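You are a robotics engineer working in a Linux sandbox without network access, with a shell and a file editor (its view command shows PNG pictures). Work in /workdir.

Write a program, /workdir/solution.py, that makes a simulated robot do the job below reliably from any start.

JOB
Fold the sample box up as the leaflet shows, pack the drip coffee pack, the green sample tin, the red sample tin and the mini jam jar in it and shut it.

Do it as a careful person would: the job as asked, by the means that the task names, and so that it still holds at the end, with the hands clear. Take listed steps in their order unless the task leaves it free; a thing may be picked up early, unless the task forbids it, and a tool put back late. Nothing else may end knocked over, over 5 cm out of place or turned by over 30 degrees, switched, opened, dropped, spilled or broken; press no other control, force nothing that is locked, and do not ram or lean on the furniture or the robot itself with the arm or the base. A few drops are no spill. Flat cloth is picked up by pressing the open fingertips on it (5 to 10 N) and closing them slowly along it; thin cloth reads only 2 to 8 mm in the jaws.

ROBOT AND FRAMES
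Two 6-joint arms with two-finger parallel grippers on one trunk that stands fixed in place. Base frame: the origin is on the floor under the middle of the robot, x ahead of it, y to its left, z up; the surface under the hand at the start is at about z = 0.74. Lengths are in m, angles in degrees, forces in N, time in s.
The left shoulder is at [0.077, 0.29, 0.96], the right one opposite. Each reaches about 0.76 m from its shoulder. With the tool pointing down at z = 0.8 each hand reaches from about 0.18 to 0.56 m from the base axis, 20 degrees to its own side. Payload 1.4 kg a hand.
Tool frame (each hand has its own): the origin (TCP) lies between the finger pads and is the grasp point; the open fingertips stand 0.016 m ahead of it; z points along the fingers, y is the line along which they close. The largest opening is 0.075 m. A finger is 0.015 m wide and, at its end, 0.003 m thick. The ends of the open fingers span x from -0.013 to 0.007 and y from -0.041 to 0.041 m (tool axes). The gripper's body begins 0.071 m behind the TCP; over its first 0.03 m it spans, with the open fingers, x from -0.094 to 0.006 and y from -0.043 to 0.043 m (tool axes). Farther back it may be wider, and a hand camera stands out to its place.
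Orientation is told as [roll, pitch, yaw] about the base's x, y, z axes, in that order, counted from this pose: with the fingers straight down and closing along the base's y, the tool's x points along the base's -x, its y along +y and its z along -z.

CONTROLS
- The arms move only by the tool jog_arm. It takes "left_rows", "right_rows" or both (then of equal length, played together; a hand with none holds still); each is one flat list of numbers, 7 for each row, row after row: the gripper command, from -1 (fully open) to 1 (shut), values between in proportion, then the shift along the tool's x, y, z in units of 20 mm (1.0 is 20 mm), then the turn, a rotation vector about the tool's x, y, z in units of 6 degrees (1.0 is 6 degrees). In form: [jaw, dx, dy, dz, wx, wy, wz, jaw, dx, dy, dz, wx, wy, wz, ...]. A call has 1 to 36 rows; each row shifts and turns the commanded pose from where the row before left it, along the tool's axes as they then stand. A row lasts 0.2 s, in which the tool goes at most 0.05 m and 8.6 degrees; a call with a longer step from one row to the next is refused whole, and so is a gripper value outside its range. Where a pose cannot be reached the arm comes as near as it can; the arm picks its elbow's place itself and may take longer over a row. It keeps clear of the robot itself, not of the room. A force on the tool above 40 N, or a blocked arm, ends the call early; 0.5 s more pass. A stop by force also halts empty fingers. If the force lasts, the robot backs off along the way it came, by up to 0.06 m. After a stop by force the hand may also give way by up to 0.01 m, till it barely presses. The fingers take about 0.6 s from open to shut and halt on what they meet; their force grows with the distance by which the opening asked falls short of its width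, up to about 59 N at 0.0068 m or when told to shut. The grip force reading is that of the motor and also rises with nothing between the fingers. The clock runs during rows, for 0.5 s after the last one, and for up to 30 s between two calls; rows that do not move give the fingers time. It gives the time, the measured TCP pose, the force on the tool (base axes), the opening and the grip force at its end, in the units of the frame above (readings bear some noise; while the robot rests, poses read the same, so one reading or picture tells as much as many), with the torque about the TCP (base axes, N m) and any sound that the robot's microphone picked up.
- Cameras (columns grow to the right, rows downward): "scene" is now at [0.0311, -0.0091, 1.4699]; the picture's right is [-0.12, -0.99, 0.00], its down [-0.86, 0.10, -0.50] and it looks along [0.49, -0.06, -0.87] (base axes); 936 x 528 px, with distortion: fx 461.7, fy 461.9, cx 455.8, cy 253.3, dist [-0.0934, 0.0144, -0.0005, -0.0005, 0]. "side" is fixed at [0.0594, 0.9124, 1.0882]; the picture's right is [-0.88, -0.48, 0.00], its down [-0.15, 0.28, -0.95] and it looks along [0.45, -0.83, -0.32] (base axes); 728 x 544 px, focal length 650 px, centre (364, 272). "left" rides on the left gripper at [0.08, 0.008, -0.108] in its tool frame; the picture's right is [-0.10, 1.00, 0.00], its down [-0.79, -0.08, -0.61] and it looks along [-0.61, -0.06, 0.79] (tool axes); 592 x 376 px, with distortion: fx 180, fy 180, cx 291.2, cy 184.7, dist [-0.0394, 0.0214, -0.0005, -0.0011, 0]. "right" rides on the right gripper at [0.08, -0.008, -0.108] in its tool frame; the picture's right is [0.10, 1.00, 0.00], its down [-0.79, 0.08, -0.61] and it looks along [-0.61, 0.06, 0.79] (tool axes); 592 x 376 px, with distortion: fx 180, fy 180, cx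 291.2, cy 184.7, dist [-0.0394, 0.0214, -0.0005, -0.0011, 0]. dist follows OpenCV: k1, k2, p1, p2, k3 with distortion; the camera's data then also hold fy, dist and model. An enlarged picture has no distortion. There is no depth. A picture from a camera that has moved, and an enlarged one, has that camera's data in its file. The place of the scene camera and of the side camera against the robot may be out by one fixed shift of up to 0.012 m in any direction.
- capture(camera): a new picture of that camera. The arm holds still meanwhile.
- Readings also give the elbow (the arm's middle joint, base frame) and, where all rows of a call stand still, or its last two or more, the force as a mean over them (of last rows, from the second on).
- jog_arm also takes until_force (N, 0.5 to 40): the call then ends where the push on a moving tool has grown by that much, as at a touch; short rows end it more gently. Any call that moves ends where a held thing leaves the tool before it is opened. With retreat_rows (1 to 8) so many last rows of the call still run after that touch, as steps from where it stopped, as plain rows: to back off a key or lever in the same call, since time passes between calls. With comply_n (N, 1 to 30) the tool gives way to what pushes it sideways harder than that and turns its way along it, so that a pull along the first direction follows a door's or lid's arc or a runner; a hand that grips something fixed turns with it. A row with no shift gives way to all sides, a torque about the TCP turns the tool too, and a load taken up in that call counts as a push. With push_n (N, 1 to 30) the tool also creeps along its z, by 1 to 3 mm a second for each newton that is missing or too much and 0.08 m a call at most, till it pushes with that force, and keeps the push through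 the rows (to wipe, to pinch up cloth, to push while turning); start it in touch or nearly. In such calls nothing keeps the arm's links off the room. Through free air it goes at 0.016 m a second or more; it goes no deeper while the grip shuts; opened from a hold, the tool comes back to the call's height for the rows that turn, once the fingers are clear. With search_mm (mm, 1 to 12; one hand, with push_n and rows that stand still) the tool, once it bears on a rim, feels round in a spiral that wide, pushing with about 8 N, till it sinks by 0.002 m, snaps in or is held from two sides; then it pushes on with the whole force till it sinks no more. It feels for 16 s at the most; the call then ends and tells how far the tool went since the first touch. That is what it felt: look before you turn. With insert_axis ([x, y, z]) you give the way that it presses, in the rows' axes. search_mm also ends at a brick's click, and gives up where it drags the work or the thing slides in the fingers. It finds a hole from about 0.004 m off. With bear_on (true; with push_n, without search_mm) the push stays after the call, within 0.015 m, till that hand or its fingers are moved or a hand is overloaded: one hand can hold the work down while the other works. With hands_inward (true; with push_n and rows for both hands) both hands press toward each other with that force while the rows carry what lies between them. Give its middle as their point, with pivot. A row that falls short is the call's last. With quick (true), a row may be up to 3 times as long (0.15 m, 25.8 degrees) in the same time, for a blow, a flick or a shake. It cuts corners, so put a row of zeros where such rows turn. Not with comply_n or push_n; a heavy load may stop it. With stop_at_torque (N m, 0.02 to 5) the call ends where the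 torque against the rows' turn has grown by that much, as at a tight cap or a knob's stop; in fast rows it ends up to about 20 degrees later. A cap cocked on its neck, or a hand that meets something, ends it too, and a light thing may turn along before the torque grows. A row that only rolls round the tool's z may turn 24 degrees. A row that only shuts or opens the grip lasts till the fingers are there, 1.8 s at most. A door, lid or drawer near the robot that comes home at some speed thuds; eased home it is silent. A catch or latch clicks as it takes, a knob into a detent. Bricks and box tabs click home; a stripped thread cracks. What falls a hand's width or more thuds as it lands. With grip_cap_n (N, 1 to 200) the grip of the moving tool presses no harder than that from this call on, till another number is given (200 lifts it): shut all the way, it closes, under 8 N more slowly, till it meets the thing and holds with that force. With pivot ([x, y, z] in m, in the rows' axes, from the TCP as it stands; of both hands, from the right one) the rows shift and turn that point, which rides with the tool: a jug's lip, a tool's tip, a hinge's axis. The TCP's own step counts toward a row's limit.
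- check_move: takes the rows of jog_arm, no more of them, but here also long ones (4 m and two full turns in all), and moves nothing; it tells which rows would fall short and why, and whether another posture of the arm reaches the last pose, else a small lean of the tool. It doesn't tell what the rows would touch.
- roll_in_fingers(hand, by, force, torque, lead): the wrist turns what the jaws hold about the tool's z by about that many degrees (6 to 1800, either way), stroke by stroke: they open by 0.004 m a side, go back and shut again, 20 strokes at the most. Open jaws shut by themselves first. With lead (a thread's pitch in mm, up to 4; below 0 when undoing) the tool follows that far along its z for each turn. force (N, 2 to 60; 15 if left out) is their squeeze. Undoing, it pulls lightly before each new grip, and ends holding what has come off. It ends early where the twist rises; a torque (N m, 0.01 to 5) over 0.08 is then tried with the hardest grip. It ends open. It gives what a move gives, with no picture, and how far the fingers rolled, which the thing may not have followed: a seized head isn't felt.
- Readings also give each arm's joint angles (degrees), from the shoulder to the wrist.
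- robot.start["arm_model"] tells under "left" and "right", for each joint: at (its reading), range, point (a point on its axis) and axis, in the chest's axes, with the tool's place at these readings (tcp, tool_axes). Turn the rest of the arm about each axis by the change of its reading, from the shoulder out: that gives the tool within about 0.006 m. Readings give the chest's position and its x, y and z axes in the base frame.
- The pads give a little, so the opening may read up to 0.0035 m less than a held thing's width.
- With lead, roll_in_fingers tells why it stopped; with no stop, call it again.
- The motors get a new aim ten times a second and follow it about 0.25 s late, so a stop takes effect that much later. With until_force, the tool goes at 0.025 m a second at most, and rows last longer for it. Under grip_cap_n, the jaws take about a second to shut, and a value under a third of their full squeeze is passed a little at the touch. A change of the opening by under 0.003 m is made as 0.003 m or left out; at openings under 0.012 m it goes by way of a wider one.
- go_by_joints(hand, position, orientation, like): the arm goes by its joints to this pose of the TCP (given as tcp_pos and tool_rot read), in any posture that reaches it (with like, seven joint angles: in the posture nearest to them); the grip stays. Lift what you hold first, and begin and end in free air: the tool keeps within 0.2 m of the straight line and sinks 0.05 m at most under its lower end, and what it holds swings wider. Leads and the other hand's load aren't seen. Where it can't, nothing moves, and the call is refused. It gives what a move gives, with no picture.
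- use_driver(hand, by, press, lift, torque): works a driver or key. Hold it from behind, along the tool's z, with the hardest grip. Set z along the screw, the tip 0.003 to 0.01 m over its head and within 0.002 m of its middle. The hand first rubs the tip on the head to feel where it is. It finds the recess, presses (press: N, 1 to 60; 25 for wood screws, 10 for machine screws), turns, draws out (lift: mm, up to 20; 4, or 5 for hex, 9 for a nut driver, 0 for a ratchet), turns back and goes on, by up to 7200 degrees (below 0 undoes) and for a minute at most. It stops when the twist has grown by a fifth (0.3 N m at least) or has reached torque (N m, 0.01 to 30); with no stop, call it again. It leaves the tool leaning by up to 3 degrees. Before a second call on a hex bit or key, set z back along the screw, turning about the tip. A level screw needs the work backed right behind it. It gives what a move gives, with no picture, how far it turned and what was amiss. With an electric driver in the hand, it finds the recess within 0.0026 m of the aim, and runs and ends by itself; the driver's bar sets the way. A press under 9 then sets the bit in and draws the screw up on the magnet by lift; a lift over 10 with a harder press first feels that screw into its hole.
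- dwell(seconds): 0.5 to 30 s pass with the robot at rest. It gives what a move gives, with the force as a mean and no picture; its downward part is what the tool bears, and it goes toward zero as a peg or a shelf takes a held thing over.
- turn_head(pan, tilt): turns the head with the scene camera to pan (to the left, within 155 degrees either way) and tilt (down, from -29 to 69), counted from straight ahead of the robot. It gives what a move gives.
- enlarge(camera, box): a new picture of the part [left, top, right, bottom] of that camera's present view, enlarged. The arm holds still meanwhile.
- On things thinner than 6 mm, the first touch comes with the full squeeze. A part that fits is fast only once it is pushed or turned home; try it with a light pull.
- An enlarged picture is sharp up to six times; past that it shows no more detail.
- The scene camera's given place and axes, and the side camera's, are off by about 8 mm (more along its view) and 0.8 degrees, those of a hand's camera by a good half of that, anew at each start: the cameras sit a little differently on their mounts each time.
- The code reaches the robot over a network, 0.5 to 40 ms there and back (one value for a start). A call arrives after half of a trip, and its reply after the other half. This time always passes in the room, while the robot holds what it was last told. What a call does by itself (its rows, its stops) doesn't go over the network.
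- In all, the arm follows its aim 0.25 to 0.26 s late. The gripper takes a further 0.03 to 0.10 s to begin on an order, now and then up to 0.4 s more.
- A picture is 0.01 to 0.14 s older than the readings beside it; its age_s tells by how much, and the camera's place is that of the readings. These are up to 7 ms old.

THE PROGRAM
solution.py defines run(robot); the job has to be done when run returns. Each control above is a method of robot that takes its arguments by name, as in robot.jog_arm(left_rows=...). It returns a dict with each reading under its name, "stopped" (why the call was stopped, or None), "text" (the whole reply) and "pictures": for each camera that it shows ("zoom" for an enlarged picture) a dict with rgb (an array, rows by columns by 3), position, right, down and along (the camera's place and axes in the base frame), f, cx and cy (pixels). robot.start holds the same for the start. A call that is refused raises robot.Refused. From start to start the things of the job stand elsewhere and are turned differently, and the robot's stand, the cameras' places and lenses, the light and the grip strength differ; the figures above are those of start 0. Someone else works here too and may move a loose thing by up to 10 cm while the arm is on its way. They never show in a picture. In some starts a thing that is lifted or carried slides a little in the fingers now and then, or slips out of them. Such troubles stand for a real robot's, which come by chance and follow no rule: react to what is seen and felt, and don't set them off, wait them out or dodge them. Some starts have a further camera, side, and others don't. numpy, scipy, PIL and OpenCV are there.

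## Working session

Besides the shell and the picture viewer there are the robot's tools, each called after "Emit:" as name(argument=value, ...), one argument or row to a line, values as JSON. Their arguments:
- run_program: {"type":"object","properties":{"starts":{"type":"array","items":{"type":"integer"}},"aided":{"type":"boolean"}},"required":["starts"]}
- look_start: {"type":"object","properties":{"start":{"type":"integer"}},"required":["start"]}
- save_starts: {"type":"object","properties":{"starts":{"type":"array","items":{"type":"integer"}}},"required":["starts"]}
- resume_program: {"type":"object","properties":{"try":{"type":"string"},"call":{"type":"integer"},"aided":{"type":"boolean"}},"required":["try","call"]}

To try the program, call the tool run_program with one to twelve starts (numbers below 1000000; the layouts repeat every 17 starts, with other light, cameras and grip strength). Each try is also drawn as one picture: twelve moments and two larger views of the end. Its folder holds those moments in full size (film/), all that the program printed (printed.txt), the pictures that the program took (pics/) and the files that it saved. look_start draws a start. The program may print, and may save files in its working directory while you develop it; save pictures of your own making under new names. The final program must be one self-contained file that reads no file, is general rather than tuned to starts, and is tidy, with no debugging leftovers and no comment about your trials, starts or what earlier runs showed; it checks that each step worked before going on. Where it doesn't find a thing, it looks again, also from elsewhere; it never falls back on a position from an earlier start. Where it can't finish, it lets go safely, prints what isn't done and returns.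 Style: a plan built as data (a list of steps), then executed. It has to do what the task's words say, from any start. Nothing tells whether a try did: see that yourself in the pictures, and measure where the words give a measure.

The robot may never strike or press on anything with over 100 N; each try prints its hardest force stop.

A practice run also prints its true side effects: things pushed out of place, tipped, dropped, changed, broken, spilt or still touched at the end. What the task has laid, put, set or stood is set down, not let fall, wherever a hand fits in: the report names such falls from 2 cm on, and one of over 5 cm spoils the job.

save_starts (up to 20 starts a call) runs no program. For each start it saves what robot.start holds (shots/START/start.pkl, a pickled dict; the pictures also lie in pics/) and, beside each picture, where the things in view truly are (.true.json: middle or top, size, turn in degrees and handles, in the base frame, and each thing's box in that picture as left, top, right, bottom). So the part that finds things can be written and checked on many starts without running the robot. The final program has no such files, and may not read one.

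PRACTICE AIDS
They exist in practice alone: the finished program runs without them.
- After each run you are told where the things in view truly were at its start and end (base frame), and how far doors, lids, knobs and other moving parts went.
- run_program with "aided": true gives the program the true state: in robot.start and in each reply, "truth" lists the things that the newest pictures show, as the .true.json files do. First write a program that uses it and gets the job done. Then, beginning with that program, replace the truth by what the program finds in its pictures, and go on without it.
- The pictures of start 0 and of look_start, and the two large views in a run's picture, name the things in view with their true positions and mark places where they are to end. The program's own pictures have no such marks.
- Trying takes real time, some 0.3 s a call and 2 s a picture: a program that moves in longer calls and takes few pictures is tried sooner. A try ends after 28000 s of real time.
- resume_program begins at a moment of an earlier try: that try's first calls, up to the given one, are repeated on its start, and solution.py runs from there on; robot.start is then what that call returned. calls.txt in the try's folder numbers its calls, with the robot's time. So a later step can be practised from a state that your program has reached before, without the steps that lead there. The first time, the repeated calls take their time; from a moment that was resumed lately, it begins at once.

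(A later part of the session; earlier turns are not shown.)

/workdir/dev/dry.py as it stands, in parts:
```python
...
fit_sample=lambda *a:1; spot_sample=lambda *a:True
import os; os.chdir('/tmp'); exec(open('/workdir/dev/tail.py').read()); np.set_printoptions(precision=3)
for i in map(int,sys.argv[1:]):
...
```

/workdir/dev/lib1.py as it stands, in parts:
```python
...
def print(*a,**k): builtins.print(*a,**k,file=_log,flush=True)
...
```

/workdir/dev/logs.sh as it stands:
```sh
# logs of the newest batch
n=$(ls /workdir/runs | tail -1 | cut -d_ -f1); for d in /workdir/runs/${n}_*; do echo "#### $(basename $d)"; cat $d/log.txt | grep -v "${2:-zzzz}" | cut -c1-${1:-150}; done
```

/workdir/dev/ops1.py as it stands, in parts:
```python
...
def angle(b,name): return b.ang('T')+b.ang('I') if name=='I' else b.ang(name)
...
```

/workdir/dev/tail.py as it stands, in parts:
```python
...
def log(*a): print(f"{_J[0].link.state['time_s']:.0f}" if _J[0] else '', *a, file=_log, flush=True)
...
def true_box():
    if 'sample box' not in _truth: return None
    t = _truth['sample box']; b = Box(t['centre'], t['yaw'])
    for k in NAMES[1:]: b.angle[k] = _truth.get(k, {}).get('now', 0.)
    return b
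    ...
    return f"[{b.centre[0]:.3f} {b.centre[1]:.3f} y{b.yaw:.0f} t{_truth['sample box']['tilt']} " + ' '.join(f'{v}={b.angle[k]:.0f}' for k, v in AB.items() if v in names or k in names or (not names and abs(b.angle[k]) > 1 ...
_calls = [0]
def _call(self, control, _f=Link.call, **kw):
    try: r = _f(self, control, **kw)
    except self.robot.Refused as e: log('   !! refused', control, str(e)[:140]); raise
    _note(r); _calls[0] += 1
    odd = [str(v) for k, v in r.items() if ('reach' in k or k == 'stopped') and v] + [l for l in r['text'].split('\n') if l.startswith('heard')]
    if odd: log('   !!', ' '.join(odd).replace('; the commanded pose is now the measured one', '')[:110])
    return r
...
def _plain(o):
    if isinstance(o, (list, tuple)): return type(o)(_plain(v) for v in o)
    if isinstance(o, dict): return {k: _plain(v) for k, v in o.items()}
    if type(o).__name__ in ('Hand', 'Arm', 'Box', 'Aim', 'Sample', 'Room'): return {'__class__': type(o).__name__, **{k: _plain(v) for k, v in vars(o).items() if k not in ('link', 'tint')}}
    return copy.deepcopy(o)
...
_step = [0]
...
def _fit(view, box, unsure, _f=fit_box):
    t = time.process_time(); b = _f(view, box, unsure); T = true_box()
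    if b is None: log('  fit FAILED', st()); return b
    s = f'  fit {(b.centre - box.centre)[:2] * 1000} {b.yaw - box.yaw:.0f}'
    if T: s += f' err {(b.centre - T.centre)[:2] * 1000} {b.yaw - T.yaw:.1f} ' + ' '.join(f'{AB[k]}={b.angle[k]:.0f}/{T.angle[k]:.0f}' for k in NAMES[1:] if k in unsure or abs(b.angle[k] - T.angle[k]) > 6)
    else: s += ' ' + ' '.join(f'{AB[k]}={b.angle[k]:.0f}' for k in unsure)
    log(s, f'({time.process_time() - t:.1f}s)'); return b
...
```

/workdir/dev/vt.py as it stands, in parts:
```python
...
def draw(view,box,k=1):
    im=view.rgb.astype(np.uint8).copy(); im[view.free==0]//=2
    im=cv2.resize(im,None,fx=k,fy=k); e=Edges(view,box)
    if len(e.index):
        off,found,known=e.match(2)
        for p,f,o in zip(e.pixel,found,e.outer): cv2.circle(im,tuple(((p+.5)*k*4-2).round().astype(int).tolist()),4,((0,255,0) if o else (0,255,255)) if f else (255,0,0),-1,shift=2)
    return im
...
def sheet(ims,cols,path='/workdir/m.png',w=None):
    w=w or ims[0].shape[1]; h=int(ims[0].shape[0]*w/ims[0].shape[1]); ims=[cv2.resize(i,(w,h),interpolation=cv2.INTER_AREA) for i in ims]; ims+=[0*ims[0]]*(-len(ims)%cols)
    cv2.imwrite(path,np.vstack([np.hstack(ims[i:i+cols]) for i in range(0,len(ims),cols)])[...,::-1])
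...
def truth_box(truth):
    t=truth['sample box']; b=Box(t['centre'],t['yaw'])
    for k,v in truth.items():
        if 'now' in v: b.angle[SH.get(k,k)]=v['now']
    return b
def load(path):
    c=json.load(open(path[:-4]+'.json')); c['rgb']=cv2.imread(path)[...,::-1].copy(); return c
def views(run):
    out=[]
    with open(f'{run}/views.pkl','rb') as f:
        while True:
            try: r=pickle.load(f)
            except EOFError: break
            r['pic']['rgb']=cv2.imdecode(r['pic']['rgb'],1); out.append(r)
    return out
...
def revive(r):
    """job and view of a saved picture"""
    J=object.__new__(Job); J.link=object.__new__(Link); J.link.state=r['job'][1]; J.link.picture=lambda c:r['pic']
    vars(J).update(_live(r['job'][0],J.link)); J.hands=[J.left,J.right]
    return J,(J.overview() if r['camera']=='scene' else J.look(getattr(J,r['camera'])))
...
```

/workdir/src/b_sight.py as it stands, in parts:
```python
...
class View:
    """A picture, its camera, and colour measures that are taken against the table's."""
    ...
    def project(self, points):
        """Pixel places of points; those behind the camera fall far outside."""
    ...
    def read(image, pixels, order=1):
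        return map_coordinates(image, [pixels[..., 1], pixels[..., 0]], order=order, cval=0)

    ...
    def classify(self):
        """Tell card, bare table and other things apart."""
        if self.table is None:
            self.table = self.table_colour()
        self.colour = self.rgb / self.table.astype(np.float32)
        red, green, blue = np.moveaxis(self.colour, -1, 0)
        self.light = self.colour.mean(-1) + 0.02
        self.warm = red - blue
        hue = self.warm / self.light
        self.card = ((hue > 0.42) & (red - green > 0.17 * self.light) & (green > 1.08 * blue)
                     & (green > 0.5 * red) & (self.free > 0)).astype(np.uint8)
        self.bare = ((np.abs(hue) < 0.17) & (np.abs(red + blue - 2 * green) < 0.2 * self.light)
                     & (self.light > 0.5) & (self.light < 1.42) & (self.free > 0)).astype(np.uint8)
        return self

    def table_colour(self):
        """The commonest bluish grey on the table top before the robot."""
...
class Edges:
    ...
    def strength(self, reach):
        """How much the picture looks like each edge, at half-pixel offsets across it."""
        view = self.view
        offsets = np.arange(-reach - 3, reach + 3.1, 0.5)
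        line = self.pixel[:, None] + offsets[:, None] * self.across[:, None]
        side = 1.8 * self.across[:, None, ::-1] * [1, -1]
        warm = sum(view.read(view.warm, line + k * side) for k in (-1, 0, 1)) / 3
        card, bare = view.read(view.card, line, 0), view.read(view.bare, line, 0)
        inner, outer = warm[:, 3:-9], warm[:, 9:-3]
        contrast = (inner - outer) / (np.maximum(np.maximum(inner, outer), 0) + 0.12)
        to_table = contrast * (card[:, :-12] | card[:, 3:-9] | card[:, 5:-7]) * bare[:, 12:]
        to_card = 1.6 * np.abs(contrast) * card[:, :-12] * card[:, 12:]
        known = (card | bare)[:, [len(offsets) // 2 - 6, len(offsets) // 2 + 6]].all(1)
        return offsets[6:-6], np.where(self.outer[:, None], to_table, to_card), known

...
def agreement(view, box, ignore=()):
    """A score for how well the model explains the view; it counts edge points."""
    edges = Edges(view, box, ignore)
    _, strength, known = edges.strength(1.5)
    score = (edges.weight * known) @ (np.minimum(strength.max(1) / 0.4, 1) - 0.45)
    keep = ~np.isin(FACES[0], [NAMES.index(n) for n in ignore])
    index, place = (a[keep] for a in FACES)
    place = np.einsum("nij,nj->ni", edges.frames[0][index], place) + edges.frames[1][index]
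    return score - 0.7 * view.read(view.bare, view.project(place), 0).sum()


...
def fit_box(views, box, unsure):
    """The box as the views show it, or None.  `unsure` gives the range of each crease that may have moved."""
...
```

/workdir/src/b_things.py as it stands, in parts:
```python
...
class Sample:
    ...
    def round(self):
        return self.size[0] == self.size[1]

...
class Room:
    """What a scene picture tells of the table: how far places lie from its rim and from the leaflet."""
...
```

Emit:
run_program(
  starts=[0,3,7,11],
  aided=true,
)

```text
start 0: the program ran to its end; ended at 403 s after 342 calls; force stops 4, the hardest at 40 N; side effects: sb box is still touched; picture: runs/095_start0/film.png
truly, at the start (base frame, m): sample box middle [0.388, 0.19, 0.741], turned 11.0 degrees; drip coffee pack middle [0.442, -0.24, 0.754], turned 178.0 degrees; sample box inside top [0.388, 0.192, 0.743], turned 11.0 degrees; sample tin middle [0.529, -0.028, 0.754], turned 130.0 degrees; sample tin middle [0.666, -0.145, 0.754], turned -112.0 degrees; mini jam jar middle [0.455, -0.121, 0.757], turned -110.0 degrees; sample box left side middle [0.279, 0.17, 0.741], turned to 0.0 degrees (shut 90.0, open 0.0); sample box left front ear middle [0.298, 0.067, 0.741], turned to -0.0 degrees (shut 90.0, open 0.0); sample box front wall middle [0.408, 0.088, 0.741], turned to -0.0 degrees (shut 90.0, open 0.0); sample box wall top middle [0.413, 0.06, 0.741], turned to -0.0 degrees (shut 90.0, open 0.0); sample box left back ear middle [0.26, 0.272, 0.741], turned to 0.0 degrees (shut 90.0, open 0.0); sample box inner wall middle [0.418, 0.033, 0.741], turned to 0.0 degrees (shut 90.0, open 0.0); sample box back wall middle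 [0.369, 0.293, 0.741], turned to -0.0 degrees (shut 90.0, open 0.0); sample box right side middle [0.498, 0.211, 0.741], turned to 0.0 degrees (shut 90.0, open 0.0); sample box right front ear middle [0.517, 0.108, 0.741], turned to -0.0 degrees (shut 90.0, open 0.0); sample box left lid wing middle [0.251, 0.375, 0.741], turned to 0.0 degrees (shut 90.0, open 0.0)
truly, at the end (base frame, m): sample box middle [0.372, 0.159, 0.741], turned 5.0 degrees; drip coffee pack middle [0.435, -0.258, 0.754], turned 180.0 degrees; sample box inside top [0.372, 0.161, 0.743], turned 5.0 degrees; sample tin middle [0.33, -0.242, 0.755], turned 130.0 degrees; sample tin middle [0.541, -0.329, 0.755], turned -112.0 degrees; mini jam jar middle [0.532, -0.238, 0.757], turned -111.0 degrees; sample box left side middle [0.263, 0.149, 0.751], turned to 22.6 degrees (shut 90.0, open 0.0); sample box left back ear middle [0.254, 0.253, 0.751], turned to 0.0 degrees (shut 90.0, open 0.0); sample box left front ear middle [0.273, 0.045, 0.751], turned to 0.0 degrees (shut 90.0, open 0.0); sample box back wall middle [0.363, 0.263, 0.742], turned to 0.0 degrees (shut 90.0, open 0.0); sample box front wall middle [0.382, 0.055, 0.742], turned to 0.0 degrees (shut 90.0, open 0.0); sample box wall top middle [0.385, 0.027, 0.742], turned to -0.0 degrees (shut 90.0, open 0.0); sample box right side middle [0.465, 0.168, 0.766], turned to 75.6 degrees (shut 90.0, open 0.0); sample box inner wall middle [0.387, -0.001, 0.742], turned to 0.0 degrees (shut 90.0, open 0.0); sample box left lid wing middle [0.253, 0.356, 0.742], turned to 0.0 degrees (shut 90.0, open 0.0); sample box right back ear middle [0.456, 0.271, 0.766], turned to -0.8 degrees (shut 90.0, open 0.0)
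truly, parts that move: sample box left side turns from 90 (shut) to 0 (open) degrees: 0 at the start, 0 to 51 on the way, 22.6 at the end; sample box left front ear turns from 90 (shut) to 0 (open) degrees: -0 at the start, -0 to -0 on the way, 0 at the end; sample box front wall turns from 90 (shut) to 0 (open) degrees: -0 at the start, -0 to 0.1 on the way, 0 at the end; sample box wall top turns from 90 (shut) to 0 (open) degrees: -0 at the start, -0 to -0 on the way, -0 at the end; sample box left back ear turns from 90 (shut) to 0 (open) degrees: 0 at the start, 0 to 0 on the way, 0 at the end; sample box inner wall turns from 90 (shut) to 0 (open) degrees: 0 at the start, 0 to 0 on the way, 0 at the end; sample box back wall turns from 90 (shut) to 0 (open) degrees: -0 at the start, -0 to -0 on the way, 0 at the end; sample box right side turns from 90 (shut) to 0 (open) degrees: 0 at the start, 0 to 127.1 on the way, 75.6 at the end

start 3: the program ran to its end; ended at 169 s after 137 calls; force stops 1, the hardest at 40 N; side effects: none; picture: runs/095_start3/film.png
truly, at the start (base frame, m): sample box middle [0.406, 0.128, 0.741], turned 39.0 degrees; drip coffee pack middle [0.535, -0.156, 0.754], turned 20.0 degrees; sample box inside top [0.405, 0.13, 0.743], turned 39.0 degrees; sample tin middle [0.346, -0.12, 0.754], turned -13.0 degrees; sample tin middle [0.267, -0.307, 0.754], turned 89.0 degrees; mini jam jar middle [0.428, -0.258, 0.757], turned -130.0 degrees; sample box left side middle [0.319, 0.059, 0.741], turned to 0.0 degrees (shut 90.0, open 0.0); sample box left back ear middle [0.254, 0.14, 0.741], turned to 0.0 degrees (shut 90.0, open 0.0); sample box left front ear middle [0.385, -0.023, 0.741], turned to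 -0.0 degrees (shut 90.0, open 0.0); sample box back wall middle [0.341, 0.21, 0.741], turned to -0.0 degrees (shut 90.0, open 0.0); sample box left lid wing middle [0.198, 0.226, 0.741], turned to 0.0 degrees (shut 90.0, open 0.0); sample box front wall middle [0.471, 0.047, 0.741], turned to -0.0 degrees (shut 90.0, open 0.0); sample box wall top middle [0.489, 0.025, 0.741], turned to -0.0 degrees (shut 90.0, open 0.0); sample box inner wall middle [0.507, 0.003, 0.741], turned to 0.0 degrees (shut 90.0, open 0.0); sample box lid middle [0.279, 0.287, 0.741], turned to 0.0 degrees (shut 90.0, open 0.0); sample box right side middle [0.493, 0.198, 0.741], turned to 0.0 degrees (shut 90.0, open 0.0)
truly, at the end (base frame, m): sample box middle [0.401, 0.158, 0.742], turned 32.0 degrees; drip coffee pack middle [0.528, -0.261, 0.754], turned 0.0 degrees; sample box inside top [0.4, 0.16, 0.743], turned 32.0 degrees; sample tin middle [0.344, -0.241, 0.755], turned -13.0 degrees; sample tin middle [0.267, -0.307, 0.754], turned 89.0 degrees; mini jam jar middle [0.428, -0.258, 0.757], turned -130.0 degrees; sample box back wall middle [0.347, 0.247, 0.742], turned to 0.0 degrees (shut 90.0, open 0.0); sample box right side middle [0.497, 0.217, 0.742], turned to 0.0 degrees (shut 90.0, open 0.0); sample box left side middle [0.306, 0.1, 0.742], turned to 0.0 degrees (shut 90.0, open 0.0); sample box right back ear middle [0.442, 0.305, 0.742], turned to 0.0 degrees (shut 90.0, open 0.0); sample box left back ear middle [0.252, 0.188, 0.742], turned to 0.0 degrees (shut 90.0, open 0.0); sample box front wall middle [0.456, 0.07, 0.742], turned to 0.0 degrees (shut 90.0, open 0.0); sample box wall top middle [0.471, 0.045, 0.742], turned to -0.0 degrees (shut 90.0,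 open 0.0); sample box lid middle [0.295, 0.332, 0.741], turned to -0.0 degrees (shut 90.0, open 0.0); sample box right front ear middle [0.551, 0.127, 0.742], turned to 0.0 degrees (shut 90.0, open 0.0); sample box left front ear middle [0.361, 0.011, 0.742], turned to 0.0 degrees (shut 90.0, open 0.0)
truly, parts that move: sample box left side turns from 90 (shut) to 0 (open) degrees: 0 at the start, 0 to 0 on the way, 0 at the end; sample box left back ear turns from 90 (shut) to 0 (open) degrees: 0 at the start, 0 to 0 on the way, 0 at the end; sample box left front ear turns from 90 (shut) to 0 (open) degrees: -0 at the start, -0 to -0 on the way, 0 at the end; sample box back wall turns from 90 (shut) to 0 (open) degrees: -0 at the start, -0 to -0 on the way, 0 at the end; sample box left lid wing turns from 90 (shut) to 0 (open) degrees: 0 at the start, 0 to 0 on the way, 0 at the end; sample box front wall turns from 90 (shut) to 0 (open) degrees: -0 at the start, -0 to -0 on the way, 0 at the end; sample box wall top turns from 90 (shut) to 0 (open) degrees: -0 at the start, -0 to -0 on the way, -0 at the end; sample box inner wall turns from 90 (shut) to 0 (open) degrees: 0 at the start, 0 to 0 on the way, -0 at the end

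start 7: the program ran to its end; ended at 364 s after 292 calls; force stops 2, the hardest at 42 N; side effects: none; picture: runs/095_start7/film.png
truly, at the start (base frame, m): sample box middle [0.464, 0.292, 0.741], turned -2.0 degrees; drip coffee pack middle [0.442, -0.17, 0.754], turned 165.0 degrees; sample box inside top [0.465, 0.294, 0.743], turned -2.0 degrees; sample tin middle [0.531, -0.031, 0.754], turned 179.0 degrees; sample tin middle [0.407, -0.069, 0.754], turned 104.0 degrees; mini jam jar middle [0.531, 0.048, 0.757], turned -122.0 degrees; sample box left front ear middle [0.349, 0.192, 0.741], turned to -0.0 degrees (shut 90.0, open 0.0); sample box left side middle [0.353, 0.297, 0.741], turned to 0.0 degrees (shut 90.0, open 0.0); sample box wall top middle [0.459, 0.159, 0.741], turned to -0.0 degrees (shut 90.0, open 0.0); sample box front wall middle [0.46, 0.188, 0.741], turned to -0.0 degrees (shut 90.0, open 0.0); sample box inner wall middle [0.458, 0.132, 0.741], turned to 0.0 degrees (shut 90.0, open 0.0); sample box left back ear middle [0.357, 0.4, 0.741], turned to 0.0 degrees (shut 90.0, open 0.0); sample box right front ear middle [0.571, 0.182, 0.741], turned to -0.0 degrees (shut 90.0, open 0.0); sample box back wall middle [0.469, 0.396, 0.741], turned to -0.0 degrees (shut 90.0, open 0.0); sample box right side middle [0.576, 0.287, 0.741], turned to 0.0 degrees (shut 90.0, open 0.0); sample box left lid wing middle [0.372, 0.503, 0.741], turned to 0.0 degrees (shut 90.0, open 0.0)
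truly, at the end (base frame, m): sample box middle [0.379, 0.165, 0.742], turned -7.0 degrees; drip coffee pack middle [0.447, -0.261, 0.754], turned 179.0 degrees; sample box inside top [0.379, 0.167, 0.743], turned -7.0 degrees; sample tin middle [0.541, -0.242, 0.755], turned 179.0 degrees; sample tin middle [0.345, -0.242, 0.755], turned 104.0 degrees; mini jam jar middle [0.537, -0.332, 0.757], turned -122.0 degrees; sample box left side middle [0.274, 0.177, 0.758], turned to 40.9 degrees (shut 90.0, open 0.0); sample box left back ear middle [0.286, 0.28, 0.758], turned to 0.1 degrees (shut 90.0, open 0.0); sample box left front ear middle [0.262, 0.073, 0.758], turned to 0.0 degrees (shut 90.0, open 0.0); sample box back wall middle [0.391, 0.268, 0.742], turned to 0.0 degrees (shut 90.0, open 0.0); sample box front wall middle [0.366, 0.061, 0.742], turned to 0.0 degrees (shut 90.0, open 0.0); sample box wall top middle [0.363, 0.033, 0.742], turned to -0.0 degrees (shut 90.0, open 0.0); sample box right side middle [0.47, 0.154, 0.766], turned to 78.6 degrees (shut 90.0, open 0.0); sample box inner wall middle [0.36, 0.005, 0.742], turned to -0.0 degrees (shut 90.0, open 0.0); sample box left lid wing middle [0.303, 0.382, 0.742], turned to 0.0 degrees (shut 90.0, open 0.0); sample box right back ear middle [0.482, 0.257, 0.766], turned to -1.3 degrees (shut 90.0, open 0.0)
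truly, parts that move: sample box left front ear turns from 90 (shut) to 0 (open) degrees: -0 at the start, -0 to 0.1 on the way, 0 at the end; sample box left side turns from 90 (shut) to 0 (open) degrees: 0 at the start, 0 to 84 on the way, 40.9 at the end; sample box wall top turns from 90 (shut) to 0 (open) degrees: -0 at the start, -0 to -0 on the way, -0 at the end; sample box front wall turns from 90 (shut) to 0 (open) degrees: -0 at the start, -0 to 0.2 on the way, 0 at the end; sample box inner wall turns from 90 (shut) to 0 (open) degrees: 0 at the start, 0 to 0 on the way, -0 at the end; sample box left back ear turns from 90 (shut) to 0 (open) degrees: 0 at the start, 0 to 0.1 on the way, 0.1 at the end; sample box right front ear turns from 90 (shut) to 0 (open) degrees: -0 at the start, -1.9 to -0 on the way, -1.2 at the end; sample box back wall turns from 90 (shut) to 0 (open) degrees: -0 at the start, -0 to 0.1 on the way, 0 at the end

start 11: the program ran to its end; ended at 369 s after 287 calls; force stops 0; side effects: none; picture: runs/095_start11/film.png
truly, at the start (base frame, m): sample box middle [0.374, 0.197, 0.741], turned -3.0 degrees; drip coffee pack middle [0.463, -0.042, 0.754], turned 95.0 degrees; sample box inside top [0.374, 0.198, 0.743], turned -3.0 degrees; sample tin middle [0.578, -0.033, 0.754], turned 36.0 degrees; sample tin middle [0.507, -0.136, 0.754], turned 152.0 degrees; mini jam jar middle [0.286, -0.149, 0.757], turned 130.0 degrees; sample box left front ear middle [0.257, 0.098, 0.741], turned to -0.0 degrees (shut 90.0, open 0.0); sample box front wall middle [0.368, 0.093, 0.741], turned to -0.0 degrees (shut 90.0, open 0.0); sample box wall top middle [0.366, 0.064, 0.741], turned to -0.0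 degrees (shut 90.0, open 0.0); sample box left side middle [0.263, 0.203, 0.741], turned to 0.0 degrees (shut 90.0, open 0.0); sample box inner wall middle [0.365, 0.036, 0.741], turned to -0.0 degrees (shut 90.0, open 0.0); sample box right front ear middle [0.479, 0.085, 0.741], turned to -0.0 degrees (shut 90.0, open 0.0); sample box right side middle [0.486, 0.19, 0.741], turned to 0.0 degrees (shut 90.0, open 0.0); sample box left back ear middle [0.269, 0.307, 0.741], turned to 0.0 degrees (shut 90.0, open 0.0); sample box back wall middle [0.38, 0.301, 0.741], turned to -0.0 degrees (shut 90.0, open 0.0); sample box right back ear middle [0.492, 0.294, 0.741], turned to 0.0 degrees (shut 90.0, open 0.0)
truly, at the end (base frame, m): sample box middle [0.409, 0.171, 0.742], turned 0.0 degrees; drip coffee pack middle [0.395, -0.252, 0.754], turned -1.0 degrees; sample box inside top [0.409, 0.173, 0.743], turned 0.0 degrees; sample tin middle [0.547, -0.312, 0.754], turned 35.0 degrees; sample tin middle [0.504, -0.23, 0.755], turned 152.0 degrees; mini jam jar middle [0.295, -0.231, 0.757], turned 130.0 degrees; sample box right back ear middle [0.474, 0.253, 0.772], turned to 77.6 degrees (shut 90.0, open 0.0); sample box left back ear middle [0.345, 0.245, 0.771], turned to 93.0 degrees (shut 90.0, open 0.0); sample box back wall middle [0.408, 0.275, 0.742], turned to 0.0 degrees (shut 90.0, open 0.0); sample box right side middle [0.501, 0.172, 0.766], turned to 77.0 degrees (shut 90.0, open 0.0); sample box left side middle [0.318, 0.171, 0.766], turned to 79.6 degrees (shut 90.0, open 0.0); sample box right front ear middle [0.476, 0.081, 0.772], turned to 60.5 degrees (shut 90.0, open 0.0); sample box left front ear middle [0.344, 0.082, 0.771], turned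 to 63.2 degrees (shut 90.0, open 0.0); sample box front wall middle [0.409, 0.067, 0.741], turned to -0.0 degrees (shut 90.0, open 0.0); sample box lid middle [0.408, 0.374, 0.741], turned to -0.0 degrees (shut 90.0, open 0.0); sample box wall top middle [0.409, 0.039, 0.742], turned to 0.0 degrees (shut 90.0, open 0.0)
truly, parts that move: sample box left front ear turns from 90 (shut) to 0 (open) degrees: -0 at the start, -4.1 to 123.9 on the way, 63.2 at the end; sample box front wall turns from 90 (shut) to 0 (open) degrees: -0 at the start, -0 to 0.1 on the way, -0 at the end; sample box wall top turns from 90 (shut) to 0 (open) degrees: -0 at the start, -0.1 to -0 on the way, 0 at the end; sample box left side turns from 90 (shut) to 0 (open) degrees: 0 at the start, 0 to 136.5 on the way, 79.6 at the end; sample box inner wall turns from 90 (shut) to 0 (open) degrees: -0 at the start, -0 to 0.2 on the way, 0.1 at the end; sample box right front ear turns from 90 (shut) to 0 (open) degrees: -0 at the start, -0 to 119.5 on the way, 60.5 at the end; sample box right side turns from 90 (shut) to 0 (open) degrees: 0 at the start, 0 to 132.8 on the way, 77 at the end; sample box left back ear turns from 90 (shut) to 0 (open) degrees: 0 at the start, -4.1 to 159.8 on the way, 93 at the end
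```

```bash
cd /workdir; sh dev/logs.sh 150 '^[0-9]* cal'
```

```text
#### 095_start0
0 == 0 find the flat box (call 0, real 0) [0.388 0.190 y11 t0 ]
4 == 1 calibrate the left arm (call 4, real 3) [0.388 0.190 y11 t0 ]
27 == 2 calibrate the right arm (call 26, real 26) [0.388 0.190 y11 t0 ]
53 == 3 find the samples (call 49, real 52) [0.388 0.190 y11 t0 ]
53   coffee pack 0.79 [ 441. -239.] moved [18. -4.] err [-1.  1.] z0.754 t0
53   red tin 0.79 [ 663.  -144.5] moved [18.  -5.5] err [-3.   0.5] z0.754 t0
53 == 4 clear the work place (call 50, real 53) [0.388 0.190 y11 t0 ]
56   coffee pack 0.42 [ 448. -218.] moved [ 7. 21.] err [  2. -32.] z0.754 t0
150 == 5 lay the blank out (call 124, real 136) [0.388 0.190 y11 t0 ]
153   fit [-0.1 -1. ] -0 err [ 6.7 -2.8] -0.5  (0.1s)
161   fit [4.7 7.7] 7 err [ 6.2 -3.5] -0.1  (0.1s)
169   fit [5.1 2.3] 7 err [ 6.9 -3.1] -0.2  (0.1s)
177   fit [ 6.2 -1.2] 7 err [ 6.2 -3.2] -0.2  (0.1s)
185   fit [5.  0.2] 7 err [ 5.7 -2.5] -0.3  (0.1s)
187    !! stopped in row 6 (left hand): the force on the tool passed its limit at 40 N (the readings are from after the 
195   fit [ 5.5 -1.1] 7 err [ 7.  -2.8] -0.3  (0.1s)
203   fit [6.3 0.5] 7 err [ 6.6 -2.3] -0.3  (0.1s)
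203 == 6 fold the right wall up (call 172, real 196) [0.396 0.163 y7 t0 ]
205   fit [ 1.6 -0.4] 0 err [ 8.2 -2.7] -0.2 R=-0/0 (0.3s)
218   fit [ 3.  -1.5] 0 err [ 8.2 -4.2] -0.1 R=11/13 (0.3s)
231   fit [-0.3 -0.6] -0 err [ 7.9 -4.8] -0.2 R=18/19 (0.3s)
244   fit [-7.2  0.2] -1 err [ 7.7 -4.6] 0.1 R=33/34 (0.3s)
265   fit [0.4 0.5] -0 err [ 8.  -4.1] 0.1 R=71/73 (0.3s)
276    !! stopped in row 7 (left hand): the held thing left the tool
286   fit [-5.1 -1.5] -0 err [ 7.9 -3.6] -0.1 R=74/76 (0.3s)
286 == 7 fold the left wall up (call 227, real 293) [0.387 0.161 y6 t0 R=76]
290   fit [-1.1 -0.8] 0 err [ 6.9 -4.4] -0.0 L=-0/0 (0.3s)
303   fit [-3.1 -0.4] -0 err [ 7.7 -4.8] -0.3 L=17/21 (0.3s)
307    !! row 5 (row 5: the arm would meet the robot's body; short by 0.007 m and 1.0 degrees)
308    !! row 1 (row 1: the arm would meet the robot's body; short by 0.024 m and 5.0 degrees)
309    !! row 1 (row 1: the arm would meet the robot's body; short by 0.018 m and 3.0 degrees)
309    !! row 1 (row 1: the arm would meet the robot's body; short by 0.012 m and 2.0 degrees)
310    !! row 1 (row 1: the arm would meet the robot's body; short by 0.015 m and 3.0 degrees)
311    !! stopped in row 5 (left hand): the force on the tool passed its limit at 40 N (the readings are from after the 
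315   fit [-1.   0.4] -0 err [ 7.7 -4.4] -0.4 L=18/22 (0.3s)
319    !! row 5 (row 5: the arm would meet the robot's body; short by 0.007 m and 1.0 degrees)
320    !! row 1 (row 1: the arm would meet the robot's body; short by 0.022 m and 5.0 degrees)
321    !! row 1 (row 1: the arm would meet the robot's body; short by 0.017 m and 3.0 degrees)
322    !! row 1 (row 1: the arm would meet the robot's body; short by 0.013 m and 2.0 degrees)
322    !! row 1 (row 1: the arm would meet the robot's body; short by 0.015 m and 3.0 degrees)
324    !! stopped in row 4 (left hand): the force on the tool passed its limit at 40 N (the readings are from after the 
327   fit [-0.8 -0.3] -0 err [ 7.9 -4.8] -0.5 L=19/22 (0.3s)
331    !! row 5 (row 5: the arm would meet the robot's body; short by 0.009 m and 2.0 degrees)
332    !! row 1 (row 1: the arm would meet the robot's body; short by 0.023 m and 5.0 degrees)
333    !! row 1 (row 1: the arm would meet the robot's body; short by 0.017 m and 3.0 degrees)
334    !! row 1 (row 1: the arm would meet the robot's body; short by 0.013 m and 2.0 degrees)
334    !! row 1 (row 1: the arm would meet the robot's body; short by 0.014 m and 3.0 degrees)
337    !! row 10 (row 10: the arm would meet the robot's body; short by 0.011 m and 7.0 degrees)
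338    !! row 1 (row 1: the arm would meet the robot's body; short by 0.004 m and 5.0 degrees)
340   fit [-1.1 -1.4] -0 err [ 7.8 -5.2] -0.6 L=17/23 (0.3s)
344    !! row 5 (row 5: the arm would meet the robot's body; short by 0.01 m and 2.0 degrees)
345    !! row 1 (row 1: the arm would meet the robot's body; short by 0.022 m and 5.0 degrees)
346    !! row 1 (row 1: the arm would meet the robot's body; short by 0.018 m and 3.0 degrees)
347    !! row 1 (row 1: the arm would meet the robot's body; short by 0.012 m and 2.0 degrees)
347    !! row 1 (row 1: the arm would meet the robot's body; short by 0.015 m and 3.0 degrees)
350    !! row 10 (row 10: the arm would meet the robot's body; short by 0.011 m and 7.0 degrees)
351    !! row 1 (row 1: the arm would meet the robot's body; short by 0.004 m and 5.0 degrees)
353   fit [-1.9 -0. ] -0 err [ 6.8 -5.2] -0.6 L=18/22 (0.3s)
357    !! row 5 (row 5: the arm would meet the robot's body; short by 0.011 m and 2.0 degrees)
358    !! row 1 (row 1: the arm would meet the robot's body; short by 0.023 m and 5.0 degrees)
359    !! row 1 (row 1: the arm would meet the robot's body; short by 0.019 m and 3.0 degrees)
360    !! row 1 (row 1: the arm would meet the robot's body; short by 0.01 m and 2.0 degrees)
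360    !! row 1 (row 1: the arm would meet the robot's body; short by 0.015 m and 3.0 degrees)
362    !! stopped in row 5 (left hand): the force on the tool passed its limit at 40 N (the readings are from after the 
366   fit [-2.4  0.8] -0 err [ 7.4 -4.4] 0.2 L=19/22 (0.3s)
370    !! row 5 (row 5: the arm would meet the robot's body; short by 0.016 m and 3.0 degrees)
370    !! row 1 (row 1: the arm would meet the robot's body; short by 0.025 m and 5.0 degrees)
372    !! row 1 (row 1: the arm would meet the robot's body; short by 0.017 m and 3.0 degrees)
372    !! row 1 (row 1: the arm would meet the robot's body; short by 0.012 m and 2.0 degrees)
373    !! row 1 (row 1: the arm would meet the robot's body; short by 0.019 m and 4.0 degrees)
376    !! row 10 (row 10: the arm would meet the robot's body; short by 0.012 m and 7.0 degrees)
376    !! row 1 (row 1: the arm would meet the robot's body; short by 0.003 m and 5.0 degrees)
379   fit [-1.2 -1.2] -0 err [ 7.2 -4.6] 0.2 L=20/23 (0.3s)
384    !! row 5 (row 5: the arm would meet the robot's body; short by 0.015 m and 3.0 degrees)
384    !! row 1 (row 1: the arm would meet the robot's body; short by 0.023 m and 5.0 degrees)
385    !! row 1 (row 1: the arm would meet the robot's body; short by 0.019 m and 3.0 degrees)
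386    !! row 1 (row 1: the arm would meet the robot's body; short by 0.01 m and 2.0 degrees)
387    !! row 1 (row 1: the arm would meet the robot's body; short by 0.02 m and 4.0 degrees)
389    !! row 10 (row 10: the arm would meet the robot's body; short by 0.012 m and 7.0 degrees)
390    !! row 1 (row 1: the arm would meet the robot's body; short by 0.003 m and 5.0 degrees)
392   fit [-2.8 -0.1] 0 err [ 5.4 -4.7] 0.2 L=21/23 (0.3s)
396    !! row 5 (row 5: the arm would meet the robot's body; short by 0.018 m and 4.0 degrees)
397    !! row 1 (row 1: the arm would meet the robot's body; short by 0.023 m and 5.0 degrees)
398    !! row 1 (row 1: the arm would meet the robot's body; short by 0.019 m and 3.0 degrees)
399    !! row 1 (row 1: the arm would meet the robot's body; short by 0.012 m and 2.0 degrees)
400    !! row 1 (row 1: the arm would meet the robot's body; short by 0.02 m and 4.0 degrees)
402    !! row 10 (row 10: the arm would meet the robot's body; short by 0.011 m and 7.0 degrees)
403    !! row 1 (row 1: the arm would meet the robot's body; short by 0.003 m and 5.0 degrees)
403 FAILED Trouble('the left wall does not stay up') [('fold', 1340)]
#### 095_start11
0 == 0 find the flat box (call 0, real 0) [0.374 0.197 y-3 t0 ]
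4 == 1 calibrate the left arm (call 4, real 4) [0.374 0.197 y-3 t0 ]
28 == 2 calibrate the right arm (call 26, real 28) [0.374 0.197 y-3 t0 ]
54 == 3 find the samples (call 49, real 54) [0.374 0.197 y-3 t0 ]
54 == 4 clear the work place (call 50, real 55) [0.374 0.197 y-3 t0 ]
148 == 5 lay the blank out (call 119, real 133) [0.374 0.197 y-3 t0 ]
151   fit [ 0.9 -1.3] 0 err [ -3. -12.] -0.3  (0.1s)
159   fit [2.7 4.7] -0 err [ -3.1 -11.2] -0.2  (0.1s)
159 == 6 fold the right wall up (call 130, real 147) [0.407 0.171 y0 t0 ]
162   fit [ 1.  -0.3] 0 err [ -2.2 -11.5] -0.1 R=0/0 (0.3s)
175   fit [ 3.  -1.5] 0 err [ -2.2 -13.1] 0.1 R=5/6 (0.3s)
188   fit [0.6 0.9] 0 err [ -2.6 -11.2] 0.1 R=19/19 (0.3s)
201   fit [-3. -0.] -0 err [ -1.6 -11.2] -0.0 R=36/36 (0.3s)
222   fit [ 0.9 -0.5] 0 err [ -1.7 -11.7] -0.0 R=76/77 (0.3s)
222 == 7 fold the left wall up (call 172, real 214) [0.408 0.170 y0 t0 R=77]
225   fit [-1.9 -1.9] 0 err [ -3.5 -13.7] 0.1 L=-0/0 (0.3s)
237   fit [0.2 0.9] -0 err [ -2.4 -12.7] 0.1 L=20/22 (0.3s)
250   fit [ 2.1 -0.1] 0 err [ -2.2 -13.9] 0.4 L=35/36 (0.3s)
272   fit [-3.2  2.1] 0 err [ -5.4 -11.7] 0.4 L=79/79 (0.3s)
272 == 8 fold the back ears in (call 206, real 271) [0.409 0.171 y0 t0 L=79 R=77]
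274   fit [-0.5  2.3] 0 err [-5.9 -9.4] 0.4  (0.1s)
282   fit [ 3.5 -2.9] -0 err [ -2.4 -12.3] 0.2 RBe=-2/0 (0.1s)
304   fit [-1.   0.3] -0 err [ -3.4 -12. ] 0.2 RBe=94/95 (0.4s)
307   fit [-1.6  4. ] -0 err [-5. -8.] 0.2 LBe=-1/-1 (0.1s)
328   fit [ 0.3 -2. ] -0 err [ -4.7 -10. ] 0.1 LBe=94/93 (0.4s)
331 == 9 fold the front ears in (call 248, real 351) [0.409 0.171 y0 t0 L=79 R=76 LBe=93 RBe=95]
334   fit [2.2 1.8] 0 err [-2.5 -8.2] 0.1  (0.1s)
341   fit [-1.3 -1.1] 0 err [-3.8 -9.3] 0.2 RBe=94/78 RFe=1/-0 (0.1s)
351   fit [0.4 1.5] 0 err [-3.4 -7.8] 0.3 RBe=94/78 RFe=64/60 (0.4s)
355   fit [-3.2  0.4] -0 err [-6.7 -7.4] 0.3 RBe=94/78 LFe=-1/-1 (0.1s)
365   fit [ 0.4 -0.9] 0 err [-6.3 -8.4] 0.4 RBe=94/78 LFe=64/63 (0.3s)
369 == 10 end (call 287, real 401) [0.409 0.171 y0 t0 L=80 R=77 LFe=63 RFe=60 LBe=93 RBe=78]
#### 095_start3
0 == 0 find the flat box (call 0, real 0) [0.406 0.128 y39 t0 ]
4 == 1 calibrate the left arm (call 4, real 4) [0.406 0.128 y39 t0 ]
28 == 2 calibrate the right arm (call 26, real 27) [0.406 0.128 y39 t0 ]
52 == 3 find the samples (call 49, real 52) [0.406 0.128 y39 t0 ]
52   coffee pack 0.75 [ 525.  -154.5] moved [18.  -0.5] err [-10.    1.5] z0.754 t0
52 == 4 clear the work place (call 50, real 53) [0.406 0.128 y39 t0 ]
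97 == 5 lay the blank out (call 85, real 93) [0.406 0.128 y39 t0 ]
99   fit [1.5 0.7] 0 err [1.2 2.4] -0.3  (0.1s)
108   fit [  9.9 -23.1] 36 err [0.5 1.4] 0.4  (0.4s)
111    !! stopped in row 9 (left hand): the force on the tool passed its limit at 40 N (the readings are from after the 
120   fit [ 10.8 -21.3] 35 err [0.1 1.3] -0.3  (0.4s)
130   fit [ 12.1 -20.8] 34 err [0.2 1.5] -0.2  (0.2s)
140   fit [ 10.9 -19.4] 33 err [0.1 1.3] 0.0  (0.2s)
150   fit [ 3.5 16.6] 32 err [-0.5  0.3] -0.4  (0.3s)
160   fit [ 12.6 -16.1] 32 err [-0.5  1.4] -0.4  (0.3s)
169 FAILED Trouble('the box does not slide into place') [('lay_out_blank', 1094), ('shift_box', 1085)]
#### 095_start7
0 == 0 find the flat box (call 0, real 0) [0.464 0.292 y-2 t0 ]
4 == 1 calibrate the left arm (call 4, real 4) [0.464 0.292 y-2 t0 ]
28 == 2 calibrate the right arm (call 26, real 28) [0.464 0.292 y-2 t0 ]
54 == 3 find the samples (call 49, real 55) [0.464 0.292 y-2 t0 ]
54   coffee pack 0.75 [ 435. -164.] moved [18. -4.] err [-7.  6.] z0.754 t0
54 == 4 clear the work place (call 50, real 56) [0.464 0.292 y-2 t0 ]
58   coffee pack 0.81 [ 436.5 -168. ] moved [1. 0.] err [-5.5  2. ] z0.754 t0
58   coffee pack 0.81 [ 436.5 -168. ] moved [16.5 -5. ] err [-5.5  2. ] z0.754 t0
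60   coffee pack 0.83 [ 436.  -167.5] moved [0.5 1. ] err [-6.   2.5] z0.754 t0
60   coffee pack 0.83 [ 436.  -167.5] moved [16.  -4.5] err [-6.   2.5] z0.754 t0
63   coffee pack 0.81 [ 436.  -168.5] moved [0.5 0. ] err [-6.   1.5] z0.754 t0
65   coffee pack 0.81 [ 436.  -167.5] moved [0. 0.] err [-6.   2.5] z0.754 t0
65   coffee pack 0.81 [ 436.  -167.5] moved [16.  -4.5] err [-6.   2.5] z0.754 t0
111   green tin 0.88 [528.  -29.5] moved [-1.  -1.5] err [-3.   1.5] z0.754 t0
158 == 5 lay the blank out (call 134, real 149) [0.464 0.292 y-2 t0 ]
160   fit [0.6 1. ] -0 err [1.  2.1] -0.5  (0.1s)
169   fit [11.4 26.2] -5 err [-1.8  1.1] -0.1  (0.1s)
177   fit [5.  8.9] -5 err [-1.5  1.2] 0.2  (0.1s)
184   fit [4.2 4.4] -5 err [-1.   0.5] -0.5  (0.1s)
184 == 6 fold the right wall up (call 159, real 182) [0.405 0.162 y-4 t0 ]
187   fit [ 1.3 -1.4] 0 err [ 0.3 -1. ] -0.5 R=1/0 (0.3s)
199   fit [ 1.7 -1.4] 0 err [ 0.1 -2.4] -0.3 R=6/6 (0.3s)
212   fit [2.7 0.4] -0 err [ 1.8 -0.9] -0.3 R=30/25 (0.3s)
227   fit [-26.2   3.8] -2 err [-0.5 -0.1] -0.1 R=38/40 (0.7s)
246   fit [-0.3  3. ] 0 err [0.3 2.9] 0.1 R=77/79 (0.3s)
246 == 7 fold the left wall up (call 201, real 252) [0.383 0.164 y-6 t0 R=79]
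250   fit [-1.9 -3.7] 0 err [-1.6 -0.8] 0.1 L=-3/0 (0.3s)
259    !! stopped in row 10 (left hand): the held thing left the tool
264   fit [ 1.1 -0.1] -0 err [-1.5 -0.9] 0.1 L=4/24 (0.3s)
277   fit [ 1.5 -1.7] -0 err [-0.1 -2.6] -0.0 L=19/32 (0.3s)
290   fit [-3.3  1.8] 0 err [-2.4 -0.7] 0.1 L=12/41 (0.3s)
303   fit [0.4 0.2] -0 err [-2.  -0.5] 0.0 L=16/41 (0.3s)
307    !! row 5 (row 5: the arm would meet the robot's body; short by 0.006 m and 1.0 degrees)
308    !! row 1 (row 1: the arm would meet the robot's body; short by 0.023 m and 5.0 degrees)
309    !! row 1 (row 1: the arm would meet the robot's body; short by 0.018 m and 3.0 degrees)
310    !! row 1 (row 1: the arm would meet the robot's body; short by 0.008 m and 1.0 degrees)
311    !! row 1 (row 1: the arm would meet the robot's body; short by 0.015 m and 3.0 degrees)
312    !! stopped in row 4 (left hand): the force on the tool passed its limit at 42 N (the readings are from after the 
315   fit [-2.4  1.9] -0 err [-2.4  0.3] -0.4 L=16/41 (0.3s)
319    !! row 5 (row 5: the arm would meet the robot's body; short by 0.009 m and 2.0 degrees)
320    !! row 1 (row 1: the arm would meet the robot's body; short by 0.022 m and 4.0 degrees)
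321    !! row 1 (row 1: the arm would meet the robot's body; short by 0.018 m and 3.0 degrees)
322    !! row 1 (row 1: the arm would meet the robot's body; short by 0.01 m and 2.0 degrees)
323    !! row 1 (row 1: the arm would meet the robot's body; short by 0.015 m and 3.0 degrees)
324    !! stopped in row 4 (left hand): the force on the tool passed its limit at 41 N (the readings are from after the 
327   fit [-2.7 -0.3] -0 err [-3.  0.] 0.5 L=8/41 (0.3s)
341   fit [ 3.2 -2. ] -0 err [ 0.1 -2. ] 0.2 L=-9/41 (0.3s)
352   fit [-3.1  2.8] 0 err [-2.9  0.8] 0.2 L=4/41 (0.3s)
364 FAILED Trouble('the left wall does not stay up') [('fold', 1340)]
```

```bash
cd /workdir; cat > /tmp/t.py <<'E'
exec(open('/workdir/dev/vt.py').read())
V=[r for r in views('runs/095_start7') if 'left wall' in r['step']]
ims=[]
for r in V[6:8]:
    J,v=revive(r); T=truth_box(r['truth']); T.centre[:2]+=[-0.001,-0.0005]
    k=2 if r['camera']=='scene' else 1.3
    im=draw(v,T,k)
    if r['camera']=='scene':
        c=(v.project(T.centre)*k).astype(int); im=im[max(0,c[1]-244):c[1]+245,max(0,c[0]-385):c[0]+385]
    ims.append(im)
sheet(ims,2,w=770)
E
python3 /tmp/t.py
```

```text
(no output)
```

View /workdir/m.png

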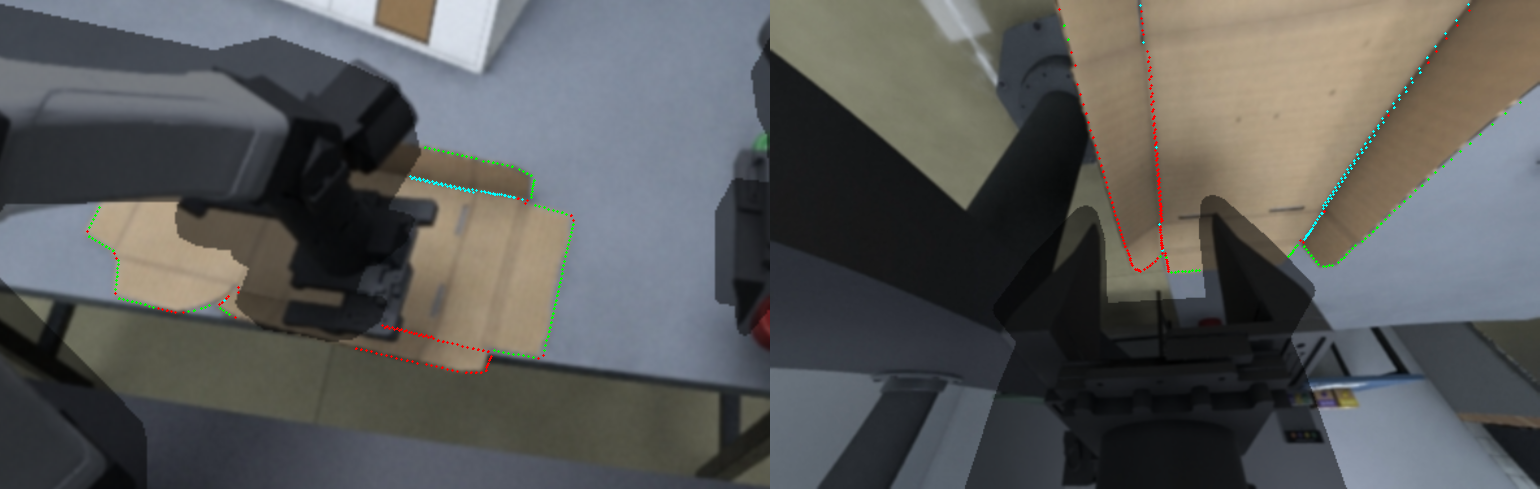

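```bash
cd /workdir; python3 - <<'E'
s=open('src/b_sight.py').read()
s=s.replace('''        self.warm = red - blue
        hue = self.warm / self.light
''','''        self.warm = np.minimum(red - blue, 2.6 * (red - green))
        hue = (red - blue) / self.light
''')
s=s.replace('''                     & (self.light > 0.5) & (self.light < 1.42) & (self.free > 0)).astype(np.uint8)
''','''                     & (self.light > 0.5) & (self.light < 1.42) & (self.free > 0)).astype(np.uint8)
        floor = (np.abs(red - green) < 0.12 * self.light) & (self.light > 0.3) & (self.light < 1.42)
        self.ground = (self.bare | floor & (self.free > 0)).astype(np.uint8)
''')
s=s.replace("card, bare = view.read(view.card, line, 0), view.read(view.bare, line, 0)","card, ground = view.read(view.card, line, 0), view.read(view.ground, line, 0)")
s=s.replace("* bare[:, 12:]","* ground[:, 12:]").replace("known = (card | bare)","known = (card | ground)").replace("to_table","to_ground")
s=s.replace("return score - 0.7 * view.read(view.bare, view.project(place), 0).sum()","return score - 0.7 * view.read(view.ground, view.project(place), 0).sum()")
s=s.replace("Tell card, bare table and other things apart.","Tell card, bare table, and ground (table or floor) apart.")
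open('src/b_sight.py','w').write(s)
s=open('dev/tail.py').read()
s=s.replace("    t = time.process_time(); b = _f(view, box, unsure); T = true_box()\n","""    with open('views.pkl', 'ab') as f: pickle.dump(dict(fit=len(view), box=_plain(box), unsure=unsure, truth=dict(_truth), step=_step[0]), f)
    t = time.process_time(); b = _f(view, box, unsure); T = true_box()
""")
s=s.replace("    if odd: log('   !!', ' '.join(odd).replace('; the commanded pose is now the measured one', '')[:110])",
"""    msg = ' '.join(odd).split(' (the readings')[0].split('; ')[0].replace('the force on the tool passed its limit at', 'force')[:100]
    if odd and not ('would meet' in msg and _last[0] == 'meet'): log('   !!', msg, [f.name for f in traceback.extract_stack() if f.name not in ('move', 'insist', '_call', 'follow')][-1])
    _last[0] = 'meet' if 'would meet' in msg else ''""").replace("_calls = [0]","_calls = [0]; _last = ['']")
open('dev/tail.py','w').write(s)
s=open('dev/vt.py').read()
s=s.replace("            r['pic']['rgb']=cv2.imdecode(r['pic']['rgb'],1); out.append(r)","""            if 'fit' in r:
                if fits is not None: r['recs']=out[-r['fit']:]; fits.append(r)
                continue
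            r['pic']['rgb']=cv2.imdecode(r['pic']['rgb'],1); out.append(r)""").replace("def views(run):","def views(run,fits=None):")
open('dev/vt.py','w').write(s)
E
cat > /tmp/t.py <<'E'
exec(open('/workdir/dev/vt.py').read())
for run in ('095_start7','095_start0','095_start11'):
  V=views('runs/'+run); out=[]
  for a,b in zip(V,V[1:]):
    if a['camera']=='scene' and b['camera']!='scene' and 'wall' in a['step']:
        J,v=revive(a); _,w=revive(b); T=truth_box(b['truth']); n=a['step'][9:-3]
        f=fit_box([v,w],J.box,{n:(0,110)})
        out.append(f"{f.angle[n]:.0f}/{T.angle[n]:.0f}{((f.centre-T.centre)[:2]*1000).round().astype(int)}" if f else 'fail')
  print(run,*out)
for i in range(17):
    st=pickle.load(open(f'/workdir/shots/{i}/start.pkl','rb')); R=Room(View(st['pictures']['scene']).classify())
    xs=np.arange(0.1,0.45,0.005); print(i,[round(float(xs[np.argmax(R.read(R.from_rim,np.c_[xs,0*xs+y])>0)]),3) for y in (-0.2,0,0.2,0.4)],end='; ')
E
python3 /tmp/t.py
```

```text
095_start7 1/0[1 0] 7/6[ 1 -1] 22/25[ 1 -1] 37/40[ 0 -1] 76/79[0 1] -2/0[-2  0] 22/24[-2  0] 31/32[-2  0] 40/41[-2 -1] 40/41[-2 -1] 40/41[-2 -1] 41/41[-2 -1] 41/41[-2  0] 41/41[-2  0]
095_start0 0/0[ 8 -3] 12/13[ 8 -4] 18/19[ 8 -5] 33/34[ 8 -5] 70/73[ 8 -4] 74/76[ 8 -4] -1/0[ 7 -5] 20/21[ 7 -5] 21/22[ 7 -5] 21/22[ 8 -5] 21/23[ 7 -5] 22/22[ 6 -5] 22/22[ 7 -4] 22/23[ 7 -5] 22/23[ 7 -5]
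095_start11 1/0[ -2 -12] 6/6[ -2 -13] 19/19[ -2 -11] 35/36[ -2 -12] 76/77[ -2 -12] -1/0[ -4 -14] 22/22[ -3 -13] 34/36[ -2 -14] 79/79[ -5 -12]
0 [0.25, 0.25, 0.1, 0.1]; 1 [0.13, 0.16, 0.195, 0.1]; 2 [0.285, 0.285, 0.1, 0.1]; 3 [0.13, 0.165, 0.1, 0.1]; 4 [0.19, 0.15, 0.115, 0.1]; 5 [0.235, 0.23, 0.23, 0.265]; 6 [0.115, 0.1, 0.1, 0.1]; 7 [0.285, 0.285, 0.285, 0.285]; 8 [0.175, 0.175, 0.175, 0.175]; 9 [0.155, 0.185, 0.22, 0.1]; 10 [0.1, 0.1, 0.105, 0.17]; 11 [0.15, 0.1, 0.1, 0.1]; 12 [0.16, 0.135, 0.11, 0.1]; 13 [0.13, 0.1, 0.1, 0.1]; 14 [0.1, 0.1, 0.1, 0.435]; 15 [0.235, 0.235, 0.295, 0.1]; 16 [0.195, 0.195, 0.1, 0.1]; 
```

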